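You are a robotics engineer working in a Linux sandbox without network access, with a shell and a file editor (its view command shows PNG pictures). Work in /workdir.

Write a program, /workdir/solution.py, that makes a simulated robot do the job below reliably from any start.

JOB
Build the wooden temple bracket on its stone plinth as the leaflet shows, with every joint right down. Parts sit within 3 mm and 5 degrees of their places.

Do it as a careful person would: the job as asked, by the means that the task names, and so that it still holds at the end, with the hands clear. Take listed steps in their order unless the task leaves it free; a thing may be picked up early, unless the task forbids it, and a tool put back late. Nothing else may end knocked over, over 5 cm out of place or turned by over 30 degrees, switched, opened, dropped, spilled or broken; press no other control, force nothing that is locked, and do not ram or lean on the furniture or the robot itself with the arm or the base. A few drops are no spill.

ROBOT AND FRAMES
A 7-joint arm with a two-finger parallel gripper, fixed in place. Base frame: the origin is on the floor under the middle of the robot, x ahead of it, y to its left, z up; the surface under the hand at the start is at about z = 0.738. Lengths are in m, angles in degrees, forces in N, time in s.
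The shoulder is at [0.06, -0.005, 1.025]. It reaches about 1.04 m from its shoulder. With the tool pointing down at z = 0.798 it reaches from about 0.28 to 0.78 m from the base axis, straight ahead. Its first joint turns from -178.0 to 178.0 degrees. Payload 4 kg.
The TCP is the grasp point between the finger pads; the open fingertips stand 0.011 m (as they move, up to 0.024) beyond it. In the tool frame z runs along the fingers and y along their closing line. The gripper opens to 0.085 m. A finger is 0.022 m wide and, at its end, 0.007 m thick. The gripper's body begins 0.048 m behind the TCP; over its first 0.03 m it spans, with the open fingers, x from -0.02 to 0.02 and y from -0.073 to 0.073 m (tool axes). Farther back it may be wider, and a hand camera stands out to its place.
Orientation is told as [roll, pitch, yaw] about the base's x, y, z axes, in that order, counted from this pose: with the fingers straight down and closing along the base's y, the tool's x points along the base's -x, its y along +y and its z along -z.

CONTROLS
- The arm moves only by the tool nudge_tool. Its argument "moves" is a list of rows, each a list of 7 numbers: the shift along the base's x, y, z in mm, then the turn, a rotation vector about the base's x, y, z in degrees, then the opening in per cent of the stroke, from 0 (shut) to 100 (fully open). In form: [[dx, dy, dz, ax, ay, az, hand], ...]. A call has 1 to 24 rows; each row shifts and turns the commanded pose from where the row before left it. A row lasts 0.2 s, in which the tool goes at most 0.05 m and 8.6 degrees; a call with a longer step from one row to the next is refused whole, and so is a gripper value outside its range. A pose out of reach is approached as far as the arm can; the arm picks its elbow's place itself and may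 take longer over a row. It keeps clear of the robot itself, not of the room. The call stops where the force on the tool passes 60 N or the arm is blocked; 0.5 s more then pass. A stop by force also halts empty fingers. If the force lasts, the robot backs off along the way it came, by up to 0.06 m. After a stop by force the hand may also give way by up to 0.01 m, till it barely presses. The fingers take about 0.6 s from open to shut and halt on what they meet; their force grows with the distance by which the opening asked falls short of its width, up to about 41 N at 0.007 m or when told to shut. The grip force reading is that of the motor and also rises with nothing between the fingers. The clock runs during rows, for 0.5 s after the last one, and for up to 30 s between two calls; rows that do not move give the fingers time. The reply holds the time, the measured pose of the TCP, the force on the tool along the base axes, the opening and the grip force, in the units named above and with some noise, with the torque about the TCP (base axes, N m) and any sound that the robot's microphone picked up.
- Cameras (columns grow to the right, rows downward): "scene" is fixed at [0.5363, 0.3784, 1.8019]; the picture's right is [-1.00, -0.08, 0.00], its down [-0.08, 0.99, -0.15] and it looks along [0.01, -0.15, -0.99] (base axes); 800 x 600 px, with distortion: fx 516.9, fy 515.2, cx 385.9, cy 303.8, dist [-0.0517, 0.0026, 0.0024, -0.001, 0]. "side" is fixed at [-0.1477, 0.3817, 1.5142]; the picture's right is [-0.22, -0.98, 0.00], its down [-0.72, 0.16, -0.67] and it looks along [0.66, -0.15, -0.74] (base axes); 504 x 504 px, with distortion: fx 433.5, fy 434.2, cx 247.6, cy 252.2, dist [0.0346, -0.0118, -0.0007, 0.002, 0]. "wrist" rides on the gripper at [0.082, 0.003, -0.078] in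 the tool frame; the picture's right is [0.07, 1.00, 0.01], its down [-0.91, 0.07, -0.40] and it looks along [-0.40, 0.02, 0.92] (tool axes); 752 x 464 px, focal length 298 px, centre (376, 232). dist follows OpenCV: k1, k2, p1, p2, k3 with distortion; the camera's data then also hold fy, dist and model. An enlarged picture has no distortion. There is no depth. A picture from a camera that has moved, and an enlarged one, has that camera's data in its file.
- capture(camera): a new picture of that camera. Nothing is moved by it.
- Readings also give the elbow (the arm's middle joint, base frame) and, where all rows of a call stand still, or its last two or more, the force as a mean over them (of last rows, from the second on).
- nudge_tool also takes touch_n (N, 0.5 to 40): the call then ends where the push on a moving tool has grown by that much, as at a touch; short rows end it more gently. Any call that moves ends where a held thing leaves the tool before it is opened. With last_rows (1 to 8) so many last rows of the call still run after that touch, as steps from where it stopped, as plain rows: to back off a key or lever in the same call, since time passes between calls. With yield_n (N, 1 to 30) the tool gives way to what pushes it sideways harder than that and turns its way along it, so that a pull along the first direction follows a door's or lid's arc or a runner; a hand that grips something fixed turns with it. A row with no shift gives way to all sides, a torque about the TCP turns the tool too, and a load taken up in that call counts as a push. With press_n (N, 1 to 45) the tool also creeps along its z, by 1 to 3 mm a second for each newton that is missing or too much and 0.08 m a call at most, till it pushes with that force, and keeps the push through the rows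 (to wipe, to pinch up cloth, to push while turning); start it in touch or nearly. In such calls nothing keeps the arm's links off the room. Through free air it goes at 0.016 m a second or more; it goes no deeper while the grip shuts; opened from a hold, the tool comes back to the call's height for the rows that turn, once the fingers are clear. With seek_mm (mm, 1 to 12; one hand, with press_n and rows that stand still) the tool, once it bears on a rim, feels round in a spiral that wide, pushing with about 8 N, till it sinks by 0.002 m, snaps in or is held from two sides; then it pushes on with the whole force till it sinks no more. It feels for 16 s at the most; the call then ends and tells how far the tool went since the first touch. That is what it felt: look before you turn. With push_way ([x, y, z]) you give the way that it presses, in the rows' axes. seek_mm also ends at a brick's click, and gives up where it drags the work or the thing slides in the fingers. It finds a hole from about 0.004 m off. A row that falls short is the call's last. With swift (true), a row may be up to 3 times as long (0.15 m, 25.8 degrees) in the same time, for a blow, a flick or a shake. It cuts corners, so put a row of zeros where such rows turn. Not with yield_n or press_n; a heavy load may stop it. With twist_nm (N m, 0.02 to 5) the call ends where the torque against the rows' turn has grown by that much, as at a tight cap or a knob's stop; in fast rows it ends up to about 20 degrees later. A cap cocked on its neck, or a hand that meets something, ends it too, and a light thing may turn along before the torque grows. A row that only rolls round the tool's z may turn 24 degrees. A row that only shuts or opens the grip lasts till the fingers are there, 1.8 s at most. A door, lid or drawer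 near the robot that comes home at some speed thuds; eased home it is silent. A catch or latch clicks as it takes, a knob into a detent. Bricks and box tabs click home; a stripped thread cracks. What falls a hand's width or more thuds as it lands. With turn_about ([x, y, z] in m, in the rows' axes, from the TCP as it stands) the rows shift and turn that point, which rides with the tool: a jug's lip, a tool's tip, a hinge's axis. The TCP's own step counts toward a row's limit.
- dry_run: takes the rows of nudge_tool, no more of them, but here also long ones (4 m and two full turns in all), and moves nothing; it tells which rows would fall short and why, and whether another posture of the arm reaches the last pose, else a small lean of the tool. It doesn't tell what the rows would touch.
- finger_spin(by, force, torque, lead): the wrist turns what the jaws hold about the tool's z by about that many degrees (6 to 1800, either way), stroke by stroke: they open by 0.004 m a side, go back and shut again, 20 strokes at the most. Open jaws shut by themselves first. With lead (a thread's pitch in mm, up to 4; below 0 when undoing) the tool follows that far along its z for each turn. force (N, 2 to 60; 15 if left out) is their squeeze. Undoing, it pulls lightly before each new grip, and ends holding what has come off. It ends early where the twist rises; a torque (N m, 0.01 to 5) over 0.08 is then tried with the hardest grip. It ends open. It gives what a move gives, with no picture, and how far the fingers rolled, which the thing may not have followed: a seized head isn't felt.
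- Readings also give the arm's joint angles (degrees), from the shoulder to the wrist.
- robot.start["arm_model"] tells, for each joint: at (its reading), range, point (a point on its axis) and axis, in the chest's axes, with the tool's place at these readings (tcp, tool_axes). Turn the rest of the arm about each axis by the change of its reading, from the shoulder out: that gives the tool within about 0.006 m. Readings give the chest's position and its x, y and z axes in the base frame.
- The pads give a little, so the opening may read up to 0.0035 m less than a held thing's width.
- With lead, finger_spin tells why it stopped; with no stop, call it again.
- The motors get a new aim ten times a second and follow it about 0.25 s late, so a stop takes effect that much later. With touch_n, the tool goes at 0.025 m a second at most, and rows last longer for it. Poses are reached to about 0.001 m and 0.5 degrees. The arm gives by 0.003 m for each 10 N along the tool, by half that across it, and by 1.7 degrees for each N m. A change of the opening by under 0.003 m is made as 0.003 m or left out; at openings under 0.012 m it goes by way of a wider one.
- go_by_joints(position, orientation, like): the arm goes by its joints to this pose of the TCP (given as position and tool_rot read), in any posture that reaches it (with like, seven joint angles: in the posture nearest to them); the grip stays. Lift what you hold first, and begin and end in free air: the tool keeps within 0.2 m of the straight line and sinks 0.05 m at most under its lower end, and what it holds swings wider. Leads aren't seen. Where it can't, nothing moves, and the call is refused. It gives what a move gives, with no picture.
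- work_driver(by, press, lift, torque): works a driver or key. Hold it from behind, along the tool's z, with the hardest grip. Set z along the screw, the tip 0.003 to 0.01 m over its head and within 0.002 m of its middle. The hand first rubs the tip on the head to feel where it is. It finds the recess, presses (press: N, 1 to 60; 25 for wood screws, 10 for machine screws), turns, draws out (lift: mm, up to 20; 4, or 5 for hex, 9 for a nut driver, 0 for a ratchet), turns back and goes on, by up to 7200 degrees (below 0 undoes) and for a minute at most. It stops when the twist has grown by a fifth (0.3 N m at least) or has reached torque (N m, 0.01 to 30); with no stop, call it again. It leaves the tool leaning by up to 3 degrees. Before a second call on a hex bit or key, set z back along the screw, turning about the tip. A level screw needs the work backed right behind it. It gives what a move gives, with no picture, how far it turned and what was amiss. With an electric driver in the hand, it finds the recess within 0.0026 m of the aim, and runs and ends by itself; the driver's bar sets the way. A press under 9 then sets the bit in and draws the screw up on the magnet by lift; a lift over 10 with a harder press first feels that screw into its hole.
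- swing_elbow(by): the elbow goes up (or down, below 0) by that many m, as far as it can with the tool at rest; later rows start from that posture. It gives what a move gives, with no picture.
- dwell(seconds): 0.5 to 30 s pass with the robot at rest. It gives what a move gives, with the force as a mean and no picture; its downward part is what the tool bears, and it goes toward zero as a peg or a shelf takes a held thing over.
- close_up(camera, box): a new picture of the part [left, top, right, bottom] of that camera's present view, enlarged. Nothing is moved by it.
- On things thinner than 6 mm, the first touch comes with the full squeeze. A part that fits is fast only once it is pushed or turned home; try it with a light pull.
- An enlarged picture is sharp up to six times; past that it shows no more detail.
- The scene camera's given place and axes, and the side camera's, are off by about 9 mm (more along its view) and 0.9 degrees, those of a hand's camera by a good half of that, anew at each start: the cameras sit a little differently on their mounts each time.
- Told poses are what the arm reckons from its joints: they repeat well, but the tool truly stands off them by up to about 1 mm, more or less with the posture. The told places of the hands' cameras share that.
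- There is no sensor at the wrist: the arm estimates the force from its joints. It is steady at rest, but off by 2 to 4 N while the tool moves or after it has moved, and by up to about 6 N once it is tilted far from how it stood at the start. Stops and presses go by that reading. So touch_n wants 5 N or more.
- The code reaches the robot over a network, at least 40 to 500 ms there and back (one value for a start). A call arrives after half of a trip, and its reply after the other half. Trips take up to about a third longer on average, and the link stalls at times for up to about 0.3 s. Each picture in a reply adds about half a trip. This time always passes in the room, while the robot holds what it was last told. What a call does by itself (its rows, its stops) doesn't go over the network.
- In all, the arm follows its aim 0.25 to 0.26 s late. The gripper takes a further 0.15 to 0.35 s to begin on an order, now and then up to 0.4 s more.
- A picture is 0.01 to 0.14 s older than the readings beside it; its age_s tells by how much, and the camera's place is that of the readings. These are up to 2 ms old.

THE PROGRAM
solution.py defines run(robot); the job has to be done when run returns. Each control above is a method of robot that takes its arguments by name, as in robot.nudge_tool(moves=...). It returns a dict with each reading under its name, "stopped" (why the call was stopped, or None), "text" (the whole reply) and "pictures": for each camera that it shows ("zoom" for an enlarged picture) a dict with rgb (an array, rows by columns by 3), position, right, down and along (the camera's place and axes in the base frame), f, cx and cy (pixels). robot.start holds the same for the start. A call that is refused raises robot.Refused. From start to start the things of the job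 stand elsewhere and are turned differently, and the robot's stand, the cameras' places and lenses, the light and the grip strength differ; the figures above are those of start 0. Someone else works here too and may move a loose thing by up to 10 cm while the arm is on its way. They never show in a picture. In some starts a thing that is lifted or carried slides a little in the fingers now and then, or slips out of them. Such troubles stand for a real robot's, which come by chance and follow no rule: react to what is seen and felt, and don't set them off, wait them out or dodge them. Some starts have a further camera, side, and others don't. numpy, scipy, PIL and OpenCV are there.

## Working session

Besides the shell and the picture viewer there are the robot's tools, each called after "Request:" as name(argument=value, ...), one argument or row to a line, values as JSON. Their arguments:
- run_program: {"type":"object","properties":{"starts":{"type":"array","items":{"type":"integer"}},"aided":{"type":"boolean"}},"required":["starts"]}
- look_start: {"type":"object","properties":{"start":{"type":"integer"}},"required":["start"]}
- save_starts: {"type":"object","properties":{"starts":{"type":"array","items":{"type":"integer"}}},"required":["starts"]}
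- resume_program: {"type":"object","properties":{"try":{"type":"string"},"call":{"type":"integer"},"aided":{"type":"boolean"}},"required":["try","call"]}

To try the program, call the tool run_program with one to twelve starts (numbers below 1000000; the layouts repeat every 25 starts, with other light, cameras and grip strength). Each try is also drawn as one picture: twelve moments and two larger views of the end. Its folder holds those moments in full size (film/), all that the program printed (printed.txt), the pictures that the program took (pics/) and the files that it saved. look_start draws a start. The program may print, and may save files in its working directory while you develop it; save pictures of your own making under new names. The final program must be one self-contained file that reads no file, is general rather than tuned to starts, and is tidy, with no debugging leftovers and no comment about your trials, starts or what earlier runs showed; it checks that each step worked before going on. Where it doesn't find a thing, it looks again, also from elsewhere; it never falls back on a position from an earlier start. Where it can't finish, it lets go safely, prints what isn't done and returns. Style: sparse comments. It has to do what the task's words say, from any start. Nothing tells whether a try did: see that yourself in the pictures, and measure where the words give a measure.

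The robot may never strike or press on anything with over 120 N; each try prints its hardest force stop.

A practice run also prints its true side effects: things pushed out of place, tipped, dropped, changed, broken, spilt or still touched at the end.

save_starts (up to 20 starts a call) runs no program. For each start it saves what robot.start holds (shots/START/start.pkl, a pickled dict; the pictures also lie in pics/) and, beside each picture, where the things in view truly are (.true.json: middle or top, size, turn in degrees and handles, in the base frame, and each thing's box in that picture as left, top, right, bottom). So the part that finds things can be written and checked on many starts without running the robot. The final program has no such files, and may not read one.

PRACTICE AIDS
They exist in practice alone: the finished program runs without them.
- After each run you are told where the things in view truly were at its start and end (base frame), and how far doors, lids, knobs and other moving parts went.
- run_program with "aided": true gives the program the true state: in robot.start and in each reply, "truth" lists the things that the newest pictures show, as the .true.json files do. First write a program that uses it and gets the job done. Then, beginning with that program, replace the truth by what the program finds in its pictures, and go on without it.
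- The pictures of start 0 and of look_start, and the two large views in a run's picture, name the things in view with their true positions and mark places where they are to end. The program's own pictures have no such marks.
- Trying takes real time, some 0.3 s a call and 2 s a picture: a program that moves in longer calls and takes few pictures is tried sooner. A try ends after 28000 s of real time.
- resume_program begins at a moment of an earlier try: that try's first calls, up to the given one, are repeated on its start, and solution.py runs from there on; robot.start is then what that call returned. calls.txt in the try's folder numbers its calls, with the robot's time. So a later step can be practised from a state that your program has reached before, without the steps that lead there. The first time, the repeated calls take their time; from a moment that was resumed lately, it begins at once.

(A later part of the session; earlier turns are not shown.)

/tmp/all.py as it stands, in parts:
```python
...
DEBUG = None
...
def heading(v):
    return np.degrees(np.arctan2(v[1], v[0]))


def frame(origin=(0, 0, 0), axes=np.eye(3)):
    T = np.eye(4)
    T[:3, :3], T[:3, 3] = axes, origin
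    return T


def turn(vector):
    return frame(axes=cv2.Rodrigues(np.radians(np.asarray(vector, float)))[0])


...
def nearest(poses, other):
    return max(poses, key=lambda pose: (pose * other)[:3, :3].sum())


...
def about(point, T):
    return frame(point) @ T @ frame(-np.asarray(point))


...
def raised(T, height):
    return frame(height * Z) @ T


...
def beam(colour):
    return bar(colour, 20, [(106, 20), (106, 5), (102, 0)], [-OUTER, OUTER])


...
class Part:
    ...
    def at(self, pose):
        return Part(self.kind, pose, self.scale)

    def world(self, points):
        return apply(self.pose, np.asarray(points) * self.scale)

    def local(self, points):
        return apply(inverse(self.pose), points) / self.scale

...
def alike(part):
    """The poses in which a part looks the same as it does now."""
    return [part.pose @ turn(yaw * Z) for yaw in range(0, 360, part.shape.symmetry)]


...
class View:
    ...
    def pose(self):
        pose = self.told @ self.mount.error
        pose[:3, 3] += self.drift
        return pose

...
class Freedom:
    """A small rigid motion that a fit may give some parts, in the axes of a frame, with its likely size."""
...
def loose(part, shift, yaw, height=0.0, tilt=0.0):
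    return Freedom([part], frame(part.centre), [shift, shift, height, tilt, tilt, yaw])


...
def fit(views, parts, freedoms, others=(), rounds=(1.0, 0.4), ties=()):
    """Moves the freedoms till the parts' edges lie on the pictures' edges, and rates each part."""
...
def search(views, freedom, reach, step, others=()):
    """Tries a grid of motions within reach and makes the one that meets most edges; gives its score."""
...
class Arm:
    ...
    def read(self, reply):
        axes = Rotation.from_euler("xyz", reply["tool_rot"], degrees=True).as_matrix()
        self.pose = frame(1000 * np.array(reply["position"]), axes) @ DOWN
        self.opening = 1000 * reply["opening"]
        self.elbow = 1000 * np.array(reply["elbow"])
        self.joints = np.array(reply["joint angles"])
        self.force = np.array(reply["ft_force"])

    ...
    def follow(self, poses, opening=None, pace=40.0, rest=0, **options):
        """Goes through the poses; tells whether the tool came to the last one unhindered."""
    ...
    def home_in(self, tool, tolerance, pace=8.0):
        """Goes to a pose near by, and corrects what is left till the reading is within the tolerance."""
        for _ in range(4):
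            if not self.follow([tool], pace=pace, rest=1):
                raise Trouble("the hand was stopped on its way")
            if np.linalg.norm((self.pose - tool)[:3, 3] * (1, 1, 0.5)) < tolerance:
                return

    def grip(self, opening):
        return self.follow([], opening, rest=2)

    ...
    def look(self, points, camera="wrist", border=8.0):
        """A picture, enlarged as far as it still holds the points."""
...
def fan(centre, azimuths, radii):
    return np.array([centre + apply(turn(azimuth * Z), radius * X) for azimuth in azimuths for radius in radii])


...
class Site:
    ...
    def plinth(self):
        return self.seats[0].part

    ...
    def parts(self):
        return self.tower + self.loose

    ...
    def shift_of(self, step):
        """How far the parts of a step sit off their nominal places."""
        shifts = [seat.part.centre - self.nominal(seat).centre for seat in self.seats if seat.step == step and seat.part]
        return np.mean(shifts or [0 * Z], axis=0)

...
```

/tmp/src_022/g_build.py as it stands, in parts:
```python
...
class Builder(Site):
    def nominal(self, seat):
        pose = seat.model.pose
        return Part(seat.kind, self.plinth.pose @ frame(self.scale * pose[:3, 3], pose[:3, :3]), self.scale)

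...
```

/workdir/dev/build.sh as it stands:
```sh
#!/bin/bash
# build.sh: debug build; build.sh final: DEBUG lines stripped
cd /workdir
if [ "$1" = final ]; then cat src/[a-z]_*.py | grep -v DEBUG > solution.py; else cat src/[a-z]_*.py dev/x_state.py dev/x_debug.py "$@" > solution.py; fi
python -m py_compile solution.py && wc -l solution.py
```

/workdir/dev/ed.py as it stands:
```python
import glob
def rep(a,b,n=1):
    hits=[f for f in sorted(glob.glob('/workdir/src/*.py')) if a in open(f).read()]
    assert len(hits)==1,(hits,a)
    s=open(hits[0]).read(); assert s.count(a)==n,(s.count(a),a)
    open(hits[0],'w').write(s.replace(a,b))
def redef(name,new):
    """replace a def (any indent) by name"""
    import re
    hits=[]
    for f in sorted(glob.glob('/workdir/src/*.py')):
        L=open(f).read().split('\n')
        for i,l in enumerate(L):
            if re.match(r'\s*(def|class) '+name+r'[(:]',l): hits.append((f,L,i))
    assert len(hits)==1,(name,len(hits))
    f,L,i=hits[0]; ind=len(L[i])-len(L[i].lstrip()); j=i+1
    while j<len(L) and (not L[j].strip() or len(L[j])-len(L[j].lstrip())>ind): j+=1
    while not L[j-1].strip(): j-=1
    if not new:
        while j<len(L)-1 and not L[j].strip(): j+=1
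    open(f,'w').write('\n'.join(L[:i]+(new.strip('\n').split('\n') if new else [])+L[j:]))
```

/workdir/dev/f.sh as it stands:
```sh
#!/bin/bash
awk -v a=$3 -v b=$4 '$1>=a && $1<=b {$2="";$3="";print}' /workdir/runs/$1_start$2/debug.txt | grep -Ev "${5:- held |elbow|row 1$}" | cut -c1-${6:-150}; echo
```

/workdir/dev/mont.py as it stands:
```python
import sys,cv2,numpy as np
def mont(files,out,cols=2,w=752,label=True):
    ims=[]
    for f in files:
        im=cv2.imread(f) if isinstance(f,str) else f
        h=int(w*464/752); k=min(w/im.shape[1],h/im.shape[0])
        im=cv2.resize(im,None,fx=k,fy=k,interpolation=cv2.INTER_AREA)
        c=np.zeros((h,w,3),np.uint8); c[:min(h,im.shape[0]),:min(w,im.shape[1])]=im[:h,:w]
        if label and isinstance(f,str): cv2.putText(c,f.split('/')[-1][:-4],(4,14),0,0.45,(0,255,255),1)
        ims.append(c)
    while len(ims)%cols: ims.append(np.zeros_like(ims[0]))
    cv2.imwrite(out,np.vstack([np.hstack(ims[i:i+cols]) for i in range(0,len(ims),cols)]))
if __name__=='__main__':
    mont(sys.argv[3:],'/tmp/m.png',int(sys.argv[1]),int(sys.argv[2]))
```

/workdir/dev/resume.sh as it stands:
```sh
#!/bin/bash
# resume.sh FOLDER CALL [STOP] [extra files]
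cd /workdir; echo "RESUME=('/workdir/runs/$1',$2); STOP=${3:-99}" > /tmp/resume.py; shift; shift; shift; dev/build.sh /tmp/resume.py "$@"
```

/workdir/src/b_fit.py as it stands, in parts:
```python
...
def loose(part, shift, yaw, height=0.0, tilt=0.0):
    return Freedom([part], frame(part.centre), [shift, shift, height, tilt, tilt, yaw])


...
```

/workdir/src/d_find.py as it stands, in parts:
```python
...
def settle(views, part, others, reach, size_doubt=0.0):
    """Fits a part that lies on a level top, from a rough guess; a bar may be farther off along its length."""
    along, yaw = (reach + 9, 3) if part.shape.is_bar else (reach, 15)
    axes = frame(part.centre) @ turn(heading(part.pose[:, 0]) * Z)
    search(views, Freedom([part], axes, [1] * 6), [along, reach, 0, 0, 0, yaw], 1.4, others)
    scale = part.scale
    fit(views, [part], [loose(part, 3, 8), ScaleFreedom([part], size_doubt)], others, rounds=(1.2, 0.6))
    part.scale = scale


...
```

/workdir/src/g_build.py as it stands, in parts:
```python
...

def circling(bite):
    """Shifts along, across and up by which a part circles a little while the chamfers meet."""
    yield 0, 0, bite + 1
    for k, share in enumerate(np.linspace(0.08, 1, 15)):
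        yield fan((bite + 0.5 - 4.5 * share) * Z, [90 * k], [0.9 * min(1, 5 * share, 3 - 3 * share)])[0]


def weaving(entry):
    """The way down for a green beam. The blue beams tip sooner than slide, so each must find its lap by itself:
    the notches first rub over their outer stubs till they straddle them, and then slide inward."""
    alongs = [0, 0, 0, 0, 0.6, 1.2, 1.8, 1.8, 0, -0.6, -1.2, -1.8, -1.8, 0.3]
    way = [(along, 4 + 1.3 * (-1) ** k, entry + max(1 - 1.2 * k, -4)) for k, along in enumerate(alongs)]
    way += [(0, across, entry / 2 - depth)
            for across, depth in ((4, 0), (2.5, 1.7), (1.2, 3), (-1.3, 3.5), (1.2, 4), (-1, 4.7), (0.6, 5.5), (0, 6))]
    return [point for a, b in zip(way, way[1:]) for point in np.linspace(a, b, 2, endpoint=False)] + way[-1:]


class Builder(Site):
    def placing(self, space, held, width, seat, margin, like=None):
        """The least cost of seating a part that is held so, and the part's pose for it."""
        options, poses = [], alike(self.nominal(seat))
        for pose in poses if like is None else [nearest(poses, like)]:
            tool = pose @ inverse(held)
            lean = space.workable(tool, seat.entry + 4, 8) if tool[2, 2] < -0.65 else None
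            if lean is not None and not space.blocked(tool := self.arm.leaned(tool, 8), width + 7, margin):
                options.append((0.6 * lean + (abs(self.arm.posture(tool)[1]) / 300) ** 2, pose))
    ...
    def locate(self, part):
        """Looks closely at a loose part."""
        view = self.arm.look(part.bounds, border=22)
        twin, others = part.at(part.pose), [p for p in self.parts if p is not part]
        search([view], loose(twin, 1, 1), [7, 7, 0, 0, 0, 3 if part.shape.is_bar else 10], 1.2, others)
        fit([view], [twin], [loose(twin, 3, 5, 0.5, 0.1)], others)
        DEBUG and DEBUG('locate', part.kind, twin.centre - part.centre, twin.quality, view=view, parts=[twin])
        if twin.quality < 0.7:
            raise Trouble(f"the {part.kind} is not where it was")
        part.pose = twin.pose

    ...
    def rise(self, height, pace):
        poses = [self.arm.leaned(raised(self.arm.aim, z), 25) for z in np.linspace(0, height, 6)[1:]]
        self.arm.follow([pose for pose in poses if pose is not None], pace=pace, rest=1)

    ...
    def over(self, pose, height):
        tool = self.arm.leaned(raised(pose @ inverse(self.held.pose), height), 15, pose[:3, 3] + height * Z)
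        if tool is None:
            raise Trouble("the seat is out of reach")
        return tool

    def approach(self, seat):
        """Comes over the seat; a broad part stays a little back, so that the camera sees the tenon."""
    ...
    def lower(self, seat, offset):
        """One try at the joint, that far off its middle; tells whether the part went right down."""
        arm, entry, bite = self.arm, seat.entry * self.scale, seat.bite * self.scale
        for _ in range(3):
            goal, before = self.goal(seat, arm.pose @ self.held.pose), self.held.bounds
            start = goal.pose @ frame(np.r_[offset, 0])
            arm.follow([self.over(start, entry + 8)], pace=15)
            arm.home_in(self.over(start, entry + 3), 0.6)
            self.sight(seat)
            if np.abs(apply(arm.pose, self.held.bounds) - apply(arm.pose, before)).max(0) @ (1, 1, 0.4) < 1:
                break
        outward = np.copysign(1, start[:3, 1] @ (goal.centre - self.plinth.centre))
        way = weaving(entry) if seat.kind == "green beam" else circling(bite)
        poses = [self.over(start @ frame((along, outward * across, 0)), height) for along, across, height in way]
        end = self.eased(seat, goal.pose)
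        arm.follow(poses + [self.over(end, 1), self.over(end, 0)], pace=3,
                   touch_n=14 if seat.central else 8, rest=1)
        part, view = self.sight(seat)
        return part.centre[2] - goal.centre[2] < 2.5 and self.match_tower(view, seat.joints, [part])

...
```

```bash
cd /workdir/dev; cat > e.py <<'E'
from ed import *
redef('circling','''
def circling(entry):
    """Rows of shifts along, outward and up, and a turn, by which a part circles a little while the chamfers meet."""
    yield 0, 0, entry + 1, 0
    for k, share in enumerate(np.linspace(0.08, 1, 15)):
        yield *fan((entry + 0.5 - 4.5 * share) * Z, [90 * k], [0.9 * min(1, 5 * share, 3 - 3 * share)])[0], 0
''')
redef('weaving','''
def weaving(entry):
    """Such rows for a green beam. The blue beams tip sooner than slide, so the laps must be felt for:
    the notches rub on the blue stubs till they straddle them, slide inward, and swing till each lap falls in."""
    way = [(0, 7, 2 * entry + 2, 0)]
    way += [(along, 7 + 1.5 * (-1) ** k, 2 * entry + max(0.5 - 1.5 * k, -4), 0)
            for k, along in enumerate((0, 0, 0, 0, 1.4, 0, -1.4, 0))]
    way += [(0, 4, entry + 1, 0), (0, 0.5, entry - 1.5, 0)]
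    way += [(0, 0, 0.7 * entry * (1 - k / 8), (1.8 - 0.15 * k) * (-1) ** k) for k in range(9)]
    return [row for a, b in zip(way, way[1:]) for row in (a, np.add(a, b) / 2)] + way[-1:]
''')
rep('''        way = weaving(entry) if seat.kind == "green beam" else circling(bite)
        poses = [self.over(start @ frame((along, outward * across, 0)), height) for along, across, height in way]
''','''        poses = [self.over(start @ frame((along, outward * across, 0)) @ turn(yaw * Z), height)
                 for along, across, height, yaw in (weaving if seat.kind == "green beam" else circling)(bite)]
''')
rep('def circling(entry)','def circling(bite)')
rep('yield 0, 0, entry + 1, 0','yield 0, 0, bite + 1, 0')
rep('fan((entry + 0.5','fan((bite + 0.5')
import re
s=open('/workdir/src/g_build.py').read(); a=s.index('def weaving'); b=s.index('class Builder')
open('/workdir/src/g_build.py','w').write(s[:a]+s[a:b].replace('entry','bite')+s[b:])
E
python e.py
cat > x_trials.py <<'E'

LIMIT = 3000
def high_look(self, seat, tag):
    arm = self.arm
    view = arm.look(np.vstack([self.nominal(s).bounds for s in self.seats[16:19]]))
    n = self.nominal(seat); g = n.at(frame(self.shift_of(10)) @ n.pose); others = [s.part for s in self.seats[:16]]
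    search([view], loose(g, 1, 1), [4, 4, 0, 0, 0, 2], 1.0, others); fit([view], [g], [loose(g, 2, 2, 0.5, 0.3)], others)
    res = []; parts = [g]; out = np.sign(g.pose[:3, 1] @ (g.centre - self.plinth.centre)); o = g.pose[:3, 1] * out; bad = False
    for s in self.seats[16:18]:
        best = None
        for pitch in range(0, 10, 2):
            p = s.part.at(about(s.part.pose[:3, 3] + 13 * o - 5 * Z, turn(pitch * np.cross(Z, o))) @ s.part.pose)
            search([view], Freedom([p], frame(p.centre, p.pose[:3, :3]), [1] * 6), [4, 2, 0, 0, 1, 4], 1.0, others + [g])
            fit([view], [p], [Freedom([p], frame(p.centre, p.pose[:3, :3]), [2, 1, 0.3, 0.2, 1, 2])], others + [g])
            if best is None or p.quality > best.quality: best = p
        p = best; parts.append(p); pitch = np.degrees(p.pose[:3, 2] @ o); bad |= pitch > 3.5
        lap = min((g.local(p.world((x, 0, 20))) * self.scale for x in (-82, 82)), key=lambda v: abs(v[1]))
        rear = (p.centre - arm.pose[:3, 3]) @ arm.pose[:3, 0] < 0
        res.append('%s al %.1f out %.1f pitch %.1f' % ('R' if rear else 'F', lap[0] - np.sign(lap[0]) * 82 * self.scale, lap[1] * out, pitch))
    DEBUG('TRIAL', *tag, ' | '.join(res), 'FAIL' if bad else 'ok', view=view, parts=parts)
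def insert(self, seat):
    arm = self.arm; rng = np.random.default_rng(int(self.table * 100))
    _goal = self.goal
    try:
        for n in range(16):
            off = -off if n % 2 else rng.uniform(-1, 1, 3) * (1.2, 0.4, 0.7) * (n > 0)
            E = frame((off[0], off[1], 0)) @ turn(off[2] * Z)
            def goal(seat, like=None):
                g = _goal(seat, like); nom = self.nominal(seat)
                block = [s for s in seat.joints if 'block' in s.kind][0]
                return g.at(frame(block.part.centre - self.nominal(block).centre) @ nearest(alike(nom), g.pose) @ E)
            self.goal, self.eased = goal, lambda seat, goal: goal
            self.approach(seat)
            ok = self.lower(seat, np.zeros(2)); tool = arm.aim; f = arm.force
            arm.grip(arm.opening + 7); self.rise(32, 10); low = arm.aim
            arm.grip(70); self.rise(95, 30); arm.follow([], rest=2)
            high_look(self, seat, (off, int(bool(ok)), f[2]))
            arm.follow([low], self.width + 12, rest=2); arm.home_in(raised(tool, 20), 0.6); arm.follow([tool], pace=4); arm.grip(0)
            self.rise(35, 4)
    except Trouble as e: DEBUG('TROUBLE', e)
    raise KeyboardInterrupt
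Builder.insert = insert
E
./resume.sh 026_start41 403 99 dev/x_trials.py
```

```text
2406 solution.py
```

Request:
resume_program(
  try="026_start41",
  call=403,
)

```text
start 41: the program ran to its end; ended at 1198 s after 329 calls; force stops 0; side effects: wj rail green0 is still touched; picture: runs/029_start41/film.png
truly, at the start (base frame, m): stone plinth middle [0.609, 0.301, 0.762], turned -48.0 degrees; round column middle [0.868, -0.045, 0.769], turned 31.0 degrees; large cross block middle [0.672, 0.129, 0.752], turned -66.0 degrees; short blue arm middle [0.246, 0.302, 0.752], turned -64.0 degrees; short green arm middle [0.345, 0.182, 0.752], turned 151.0 degrees; grooved block middle [0.513, 0.12, 0.747], turned 169.0 degrees; grooved block middle [0.598, 0.083, 0.747], turned 38.0 degrees; grooved block middle [0.767, -0.053, 0.747], turned 91.0 degrees; grooved block middle [0.668, 0.031, 0.747], turned 128.0 degrees; small cross block middle [0.535, 0.168, 0.747], turned 82.0 degrees; long blue arm middle [0.283, 0.435, 0.752], turned -146.0 degrees; long green arm middle [0.441, 0.362, 0.752], turned 43.0 degrees; grooved block middle [0.683, -0.095, 0.747], turned 62.0 degrees; grooved block middle [0.439, 0.113, 0.747], turned -98.0 degrees; grooved block middle [0.732, 0.205, 0.747], turned -80.0 degrees; grooved block middle [0.757, 0.131, 0.747], turned 23.0 degrees
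truly, at the end (base frame, m): stone plinth middle [0.609, 0.301, 0.762], turned -48.0 degrees; round column middle [0.609, 0.302, 0.805], turned 132.0 degrees; large cross block middle [0.609, 0.302, 0.843], turned -138.0 degrees; short blue arm middle [0.609, 0.302, 0.862], turned 132.0 degrees; short green arm middle [0.609, 0.302, 0.862], turned -138.0 degrees; grooved block middle [0.578, 0.335, 0.882], turned -48.0 degrees; grooved block middle [0.642, 0.332, 0.882], turned -138.0 degrees; grooved block middle [0.673, 0.36, 0.92], turned 132.0 degrees; grooved block middle [0.55, 0.366, 0.92], turned -138.0 degrees; small cross block middle [0.608, 0.302, 0.882], turned 42.0 degrees; long blue arm middle [0.608, 0.302, 0.9], turned -48.0 degrees; long green arm middle [0.609, 0.302, 0.9], turned 42.0 degrees; grooved block middle [0.544, 0.244, 0.92], turned -48.0 degrees; grooved block middle [0.667, 0.238, 0.92], turned 43.0 degrees; grooved block middle [0.639, 0.268, 0.882], turned 132.0 degrees; grooved block middle [0.575, 0.271, 0.882], turned 42.0 degrees
```

```bash
cd /workdir; grep -E "TRIAL|TROUBLE|stopped" runs/029_start41/debug.txt | cut -c1-4,21-170 | sed -E 's/([0-9]\.[0-9])[0-9]/\1/g; s/ +/ /g'
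```

```text
426 [-0. 0. -0.] 1 -1.5 F al -0.2 out -0.1 pitch 0.0 | R al -1.1 out 0.1 pitch 1.6 ok
445 [ 0. -0. 0.] 1 -1.6 F al -0.2 out 0.2 pitch -0.1 | R al -1.5 out 0.4 pitch 2.4 ok
466 [-0.4 -0.3 0.5] 1 1.2 F al -0.1 out -0.1 pitch -0.0 | R al -1.8 out 0.1 pitch 3.1 ok
485 [ 0.4 0.3 -0.5] 1 1.1 F al -0.0 out -0.0 pitch -0.2 | R al -0.5 out 0.2 pitch 0.9 ok
508 [0.0 0.0 0.3] 1 -0.1 F al 0.3 out -0.0 pitch 0.0 | R al -0.3 out 0.2 pitch 0.8 ok
529 [-0.0 -0.0 -0.3] 1 0.1 F al -0.1 out -0.2 pitch -0.1 | R al -1.0 out 0.2 pitch 2.0 ok
549 [-0.2 -0.3 -0.2] 1 -0.5 F al -0.1 out -0.0 pitch -0.0 | R al -0.9 out 0.2 pitch 1.0 ok
572 [0.2 0.3 0.2] 1 -0.3 F al -0.3 out 0.0 pitch 0.1 | R al -0.8 out 0.1 pitch 1.4 ok
591 [-0.7 -0.3 0.4] 1 1.2 F al -0.1 out 0.0 pitch -0.1 | R al -0.4 out 0.2 pitch 0.8 ok
610 [ 0.7 0.3 -0.4] 1 0.6 F al 0.0 out 0.0 pitch -0.0 | R al -0.1 out -0.1 pitch 0.6 ok
632 [ 0.4 0.2 -0.1] 1 0.3 F al -0.2 out -0.1 pitch -0.0 | R al -0.3 out 0.2 pitch 0.3 ok
651 [-0.4 -0.2 0.1] 1 0.2 F al -0.0 out 0.0 pitch -0.0 | R al 0.2 out 0.1 pitch 0.0 ok
670 [ 0.7 -0.0 0.4] 1 1.4 F al 0.2 out -0.1 pitch -0.1 | R al 0.4 out 0.0 pitch 0.4 ok
689 [-0.7 0.0 -0.4] 1 0.3 F al -0.0 out -0.0 pitch -0.1 | R al -1.8 out 0.1 pitch 2.3 ok
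708 [-0.7 -0.1 -0.2] 1 0.9 F al -0.1 out 0.1 pitch -0.0 | R al -0.5 out 0.1 pitch 0.5 ok
727 [0.7 0.1 0.2] 1 0.6 F al 0.0 out 0.0 pitch 0.0 | R al 0.2 out 0.1 pitch 0.2 ok
```

```bash
cd /workdir; dev/f.sh 026 41 250 254; dev/f.sh 026 47 544 549; python dev/mont.py 2 752 $(ls runs/026_start41/v25[1-4]_locate.jpg runs/026_start47/v54[5-9]_locate.jpg); dev/build.sh
```

```text
250   tower [-0.43 -0.42 -0. ] 0.87 (0.88 0.83 0.85 0.79)
250   sits long blue arm 0.92 169.00 [ 0.05 -0.09 -0.62] 0.21
250   SEATED long blue arm [-0.7 -2.09 -0. ] -0.13
250   === plan long green arm [440.25 362.42 752.27] (7 13.77 15.00 [-32.88 0. 30.52])
253   locate long green arm [-5.76 -6.03 0.05] 0.68
254   TROUBLE the long green arm is not where it was
254   examine [440.25 362.42 752.27] (long green arm)

544   tower [ 0.01 0.41 -0. ] 0.95 (0.99 1.00)
544   sits blue beam 0.99 103.50 [-0.02 0.06 -0.52] -0.46
544   SEATED blue beam [ 0.47 -0.36 0. ] 0.21
544   === plan green beam [341.3 494.52 756.8 ] (7 12.57 15.00 [-32. 0. 25.76])
548   locate green beam [-2.36 -4.8 -0.05] 0.68
549   TROUBLE the green beam is not where it was
549   examine [341.3 494.52 756.8 ] (green beam)

2363 solution.py
```

View /tmp/m.png

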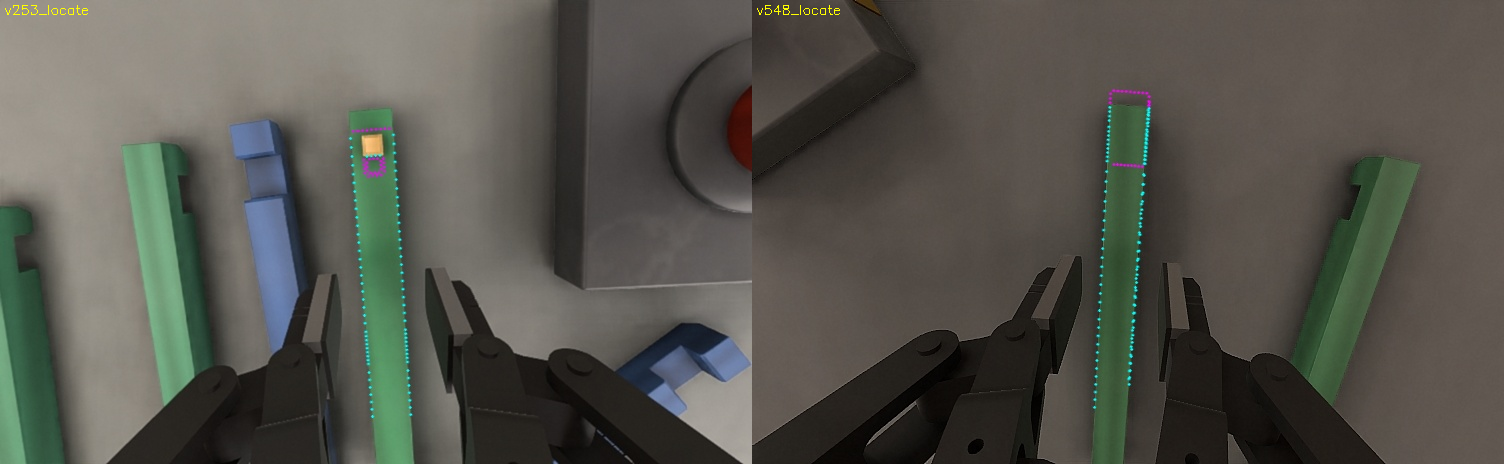

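```bash
cd /workdir/dev; cat > e.py <<'E'
from ed import *
rep('''    return Freedom([part], frame(part.centre), [shift, shift, height, tilt, tilt, yaw])''',
'''    axes = frame(part.centre) @ turn(heading(part.pose[:, 0]) * Z)
    return Freedom([part], axes, [shift, shift, height, tilt, tilt, yaw])''')
rep('''    axes = frame(part.centre) @ turn(heading(part.pose[:, 0]) * Z)
    search(views, Freedom([part], axes, [1] * 6), [along, reach''','''    search(views, loose(part, 1, 1), [along, reach''')
rep('''        twin, others = part.at(part.pose), [p for p in self.parts if p is not part]
        search([view], loose(twin, 1, 1), [7, 7, 0, 0, 0, 3 if part.shape.is_bar else 10], 1.2, others)
        fit([view], [twin], [loose(twin, 3, 5, 0.5, 0.1)], others)
''','''        twins, others = [part.at(part.pose), part.at(part.pose)], [p for p in self.parts if p is not part]
        for twin, reach in zip(twins, (1.2, 7)):
            search([view], loose(twin, 1, 1), [reach, reach, 0, 0, 0, 3 if part.shape.is_bar else 10], 1.2, others)
            fit([view], [twin], [loose(twin, 3, 5, 0.5, 0.1)], others)
        twin = max(twins, key=lambda p: p.quality)
''')
E
python e.py; ./build.sh
```

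```text
2365 solution.py
```

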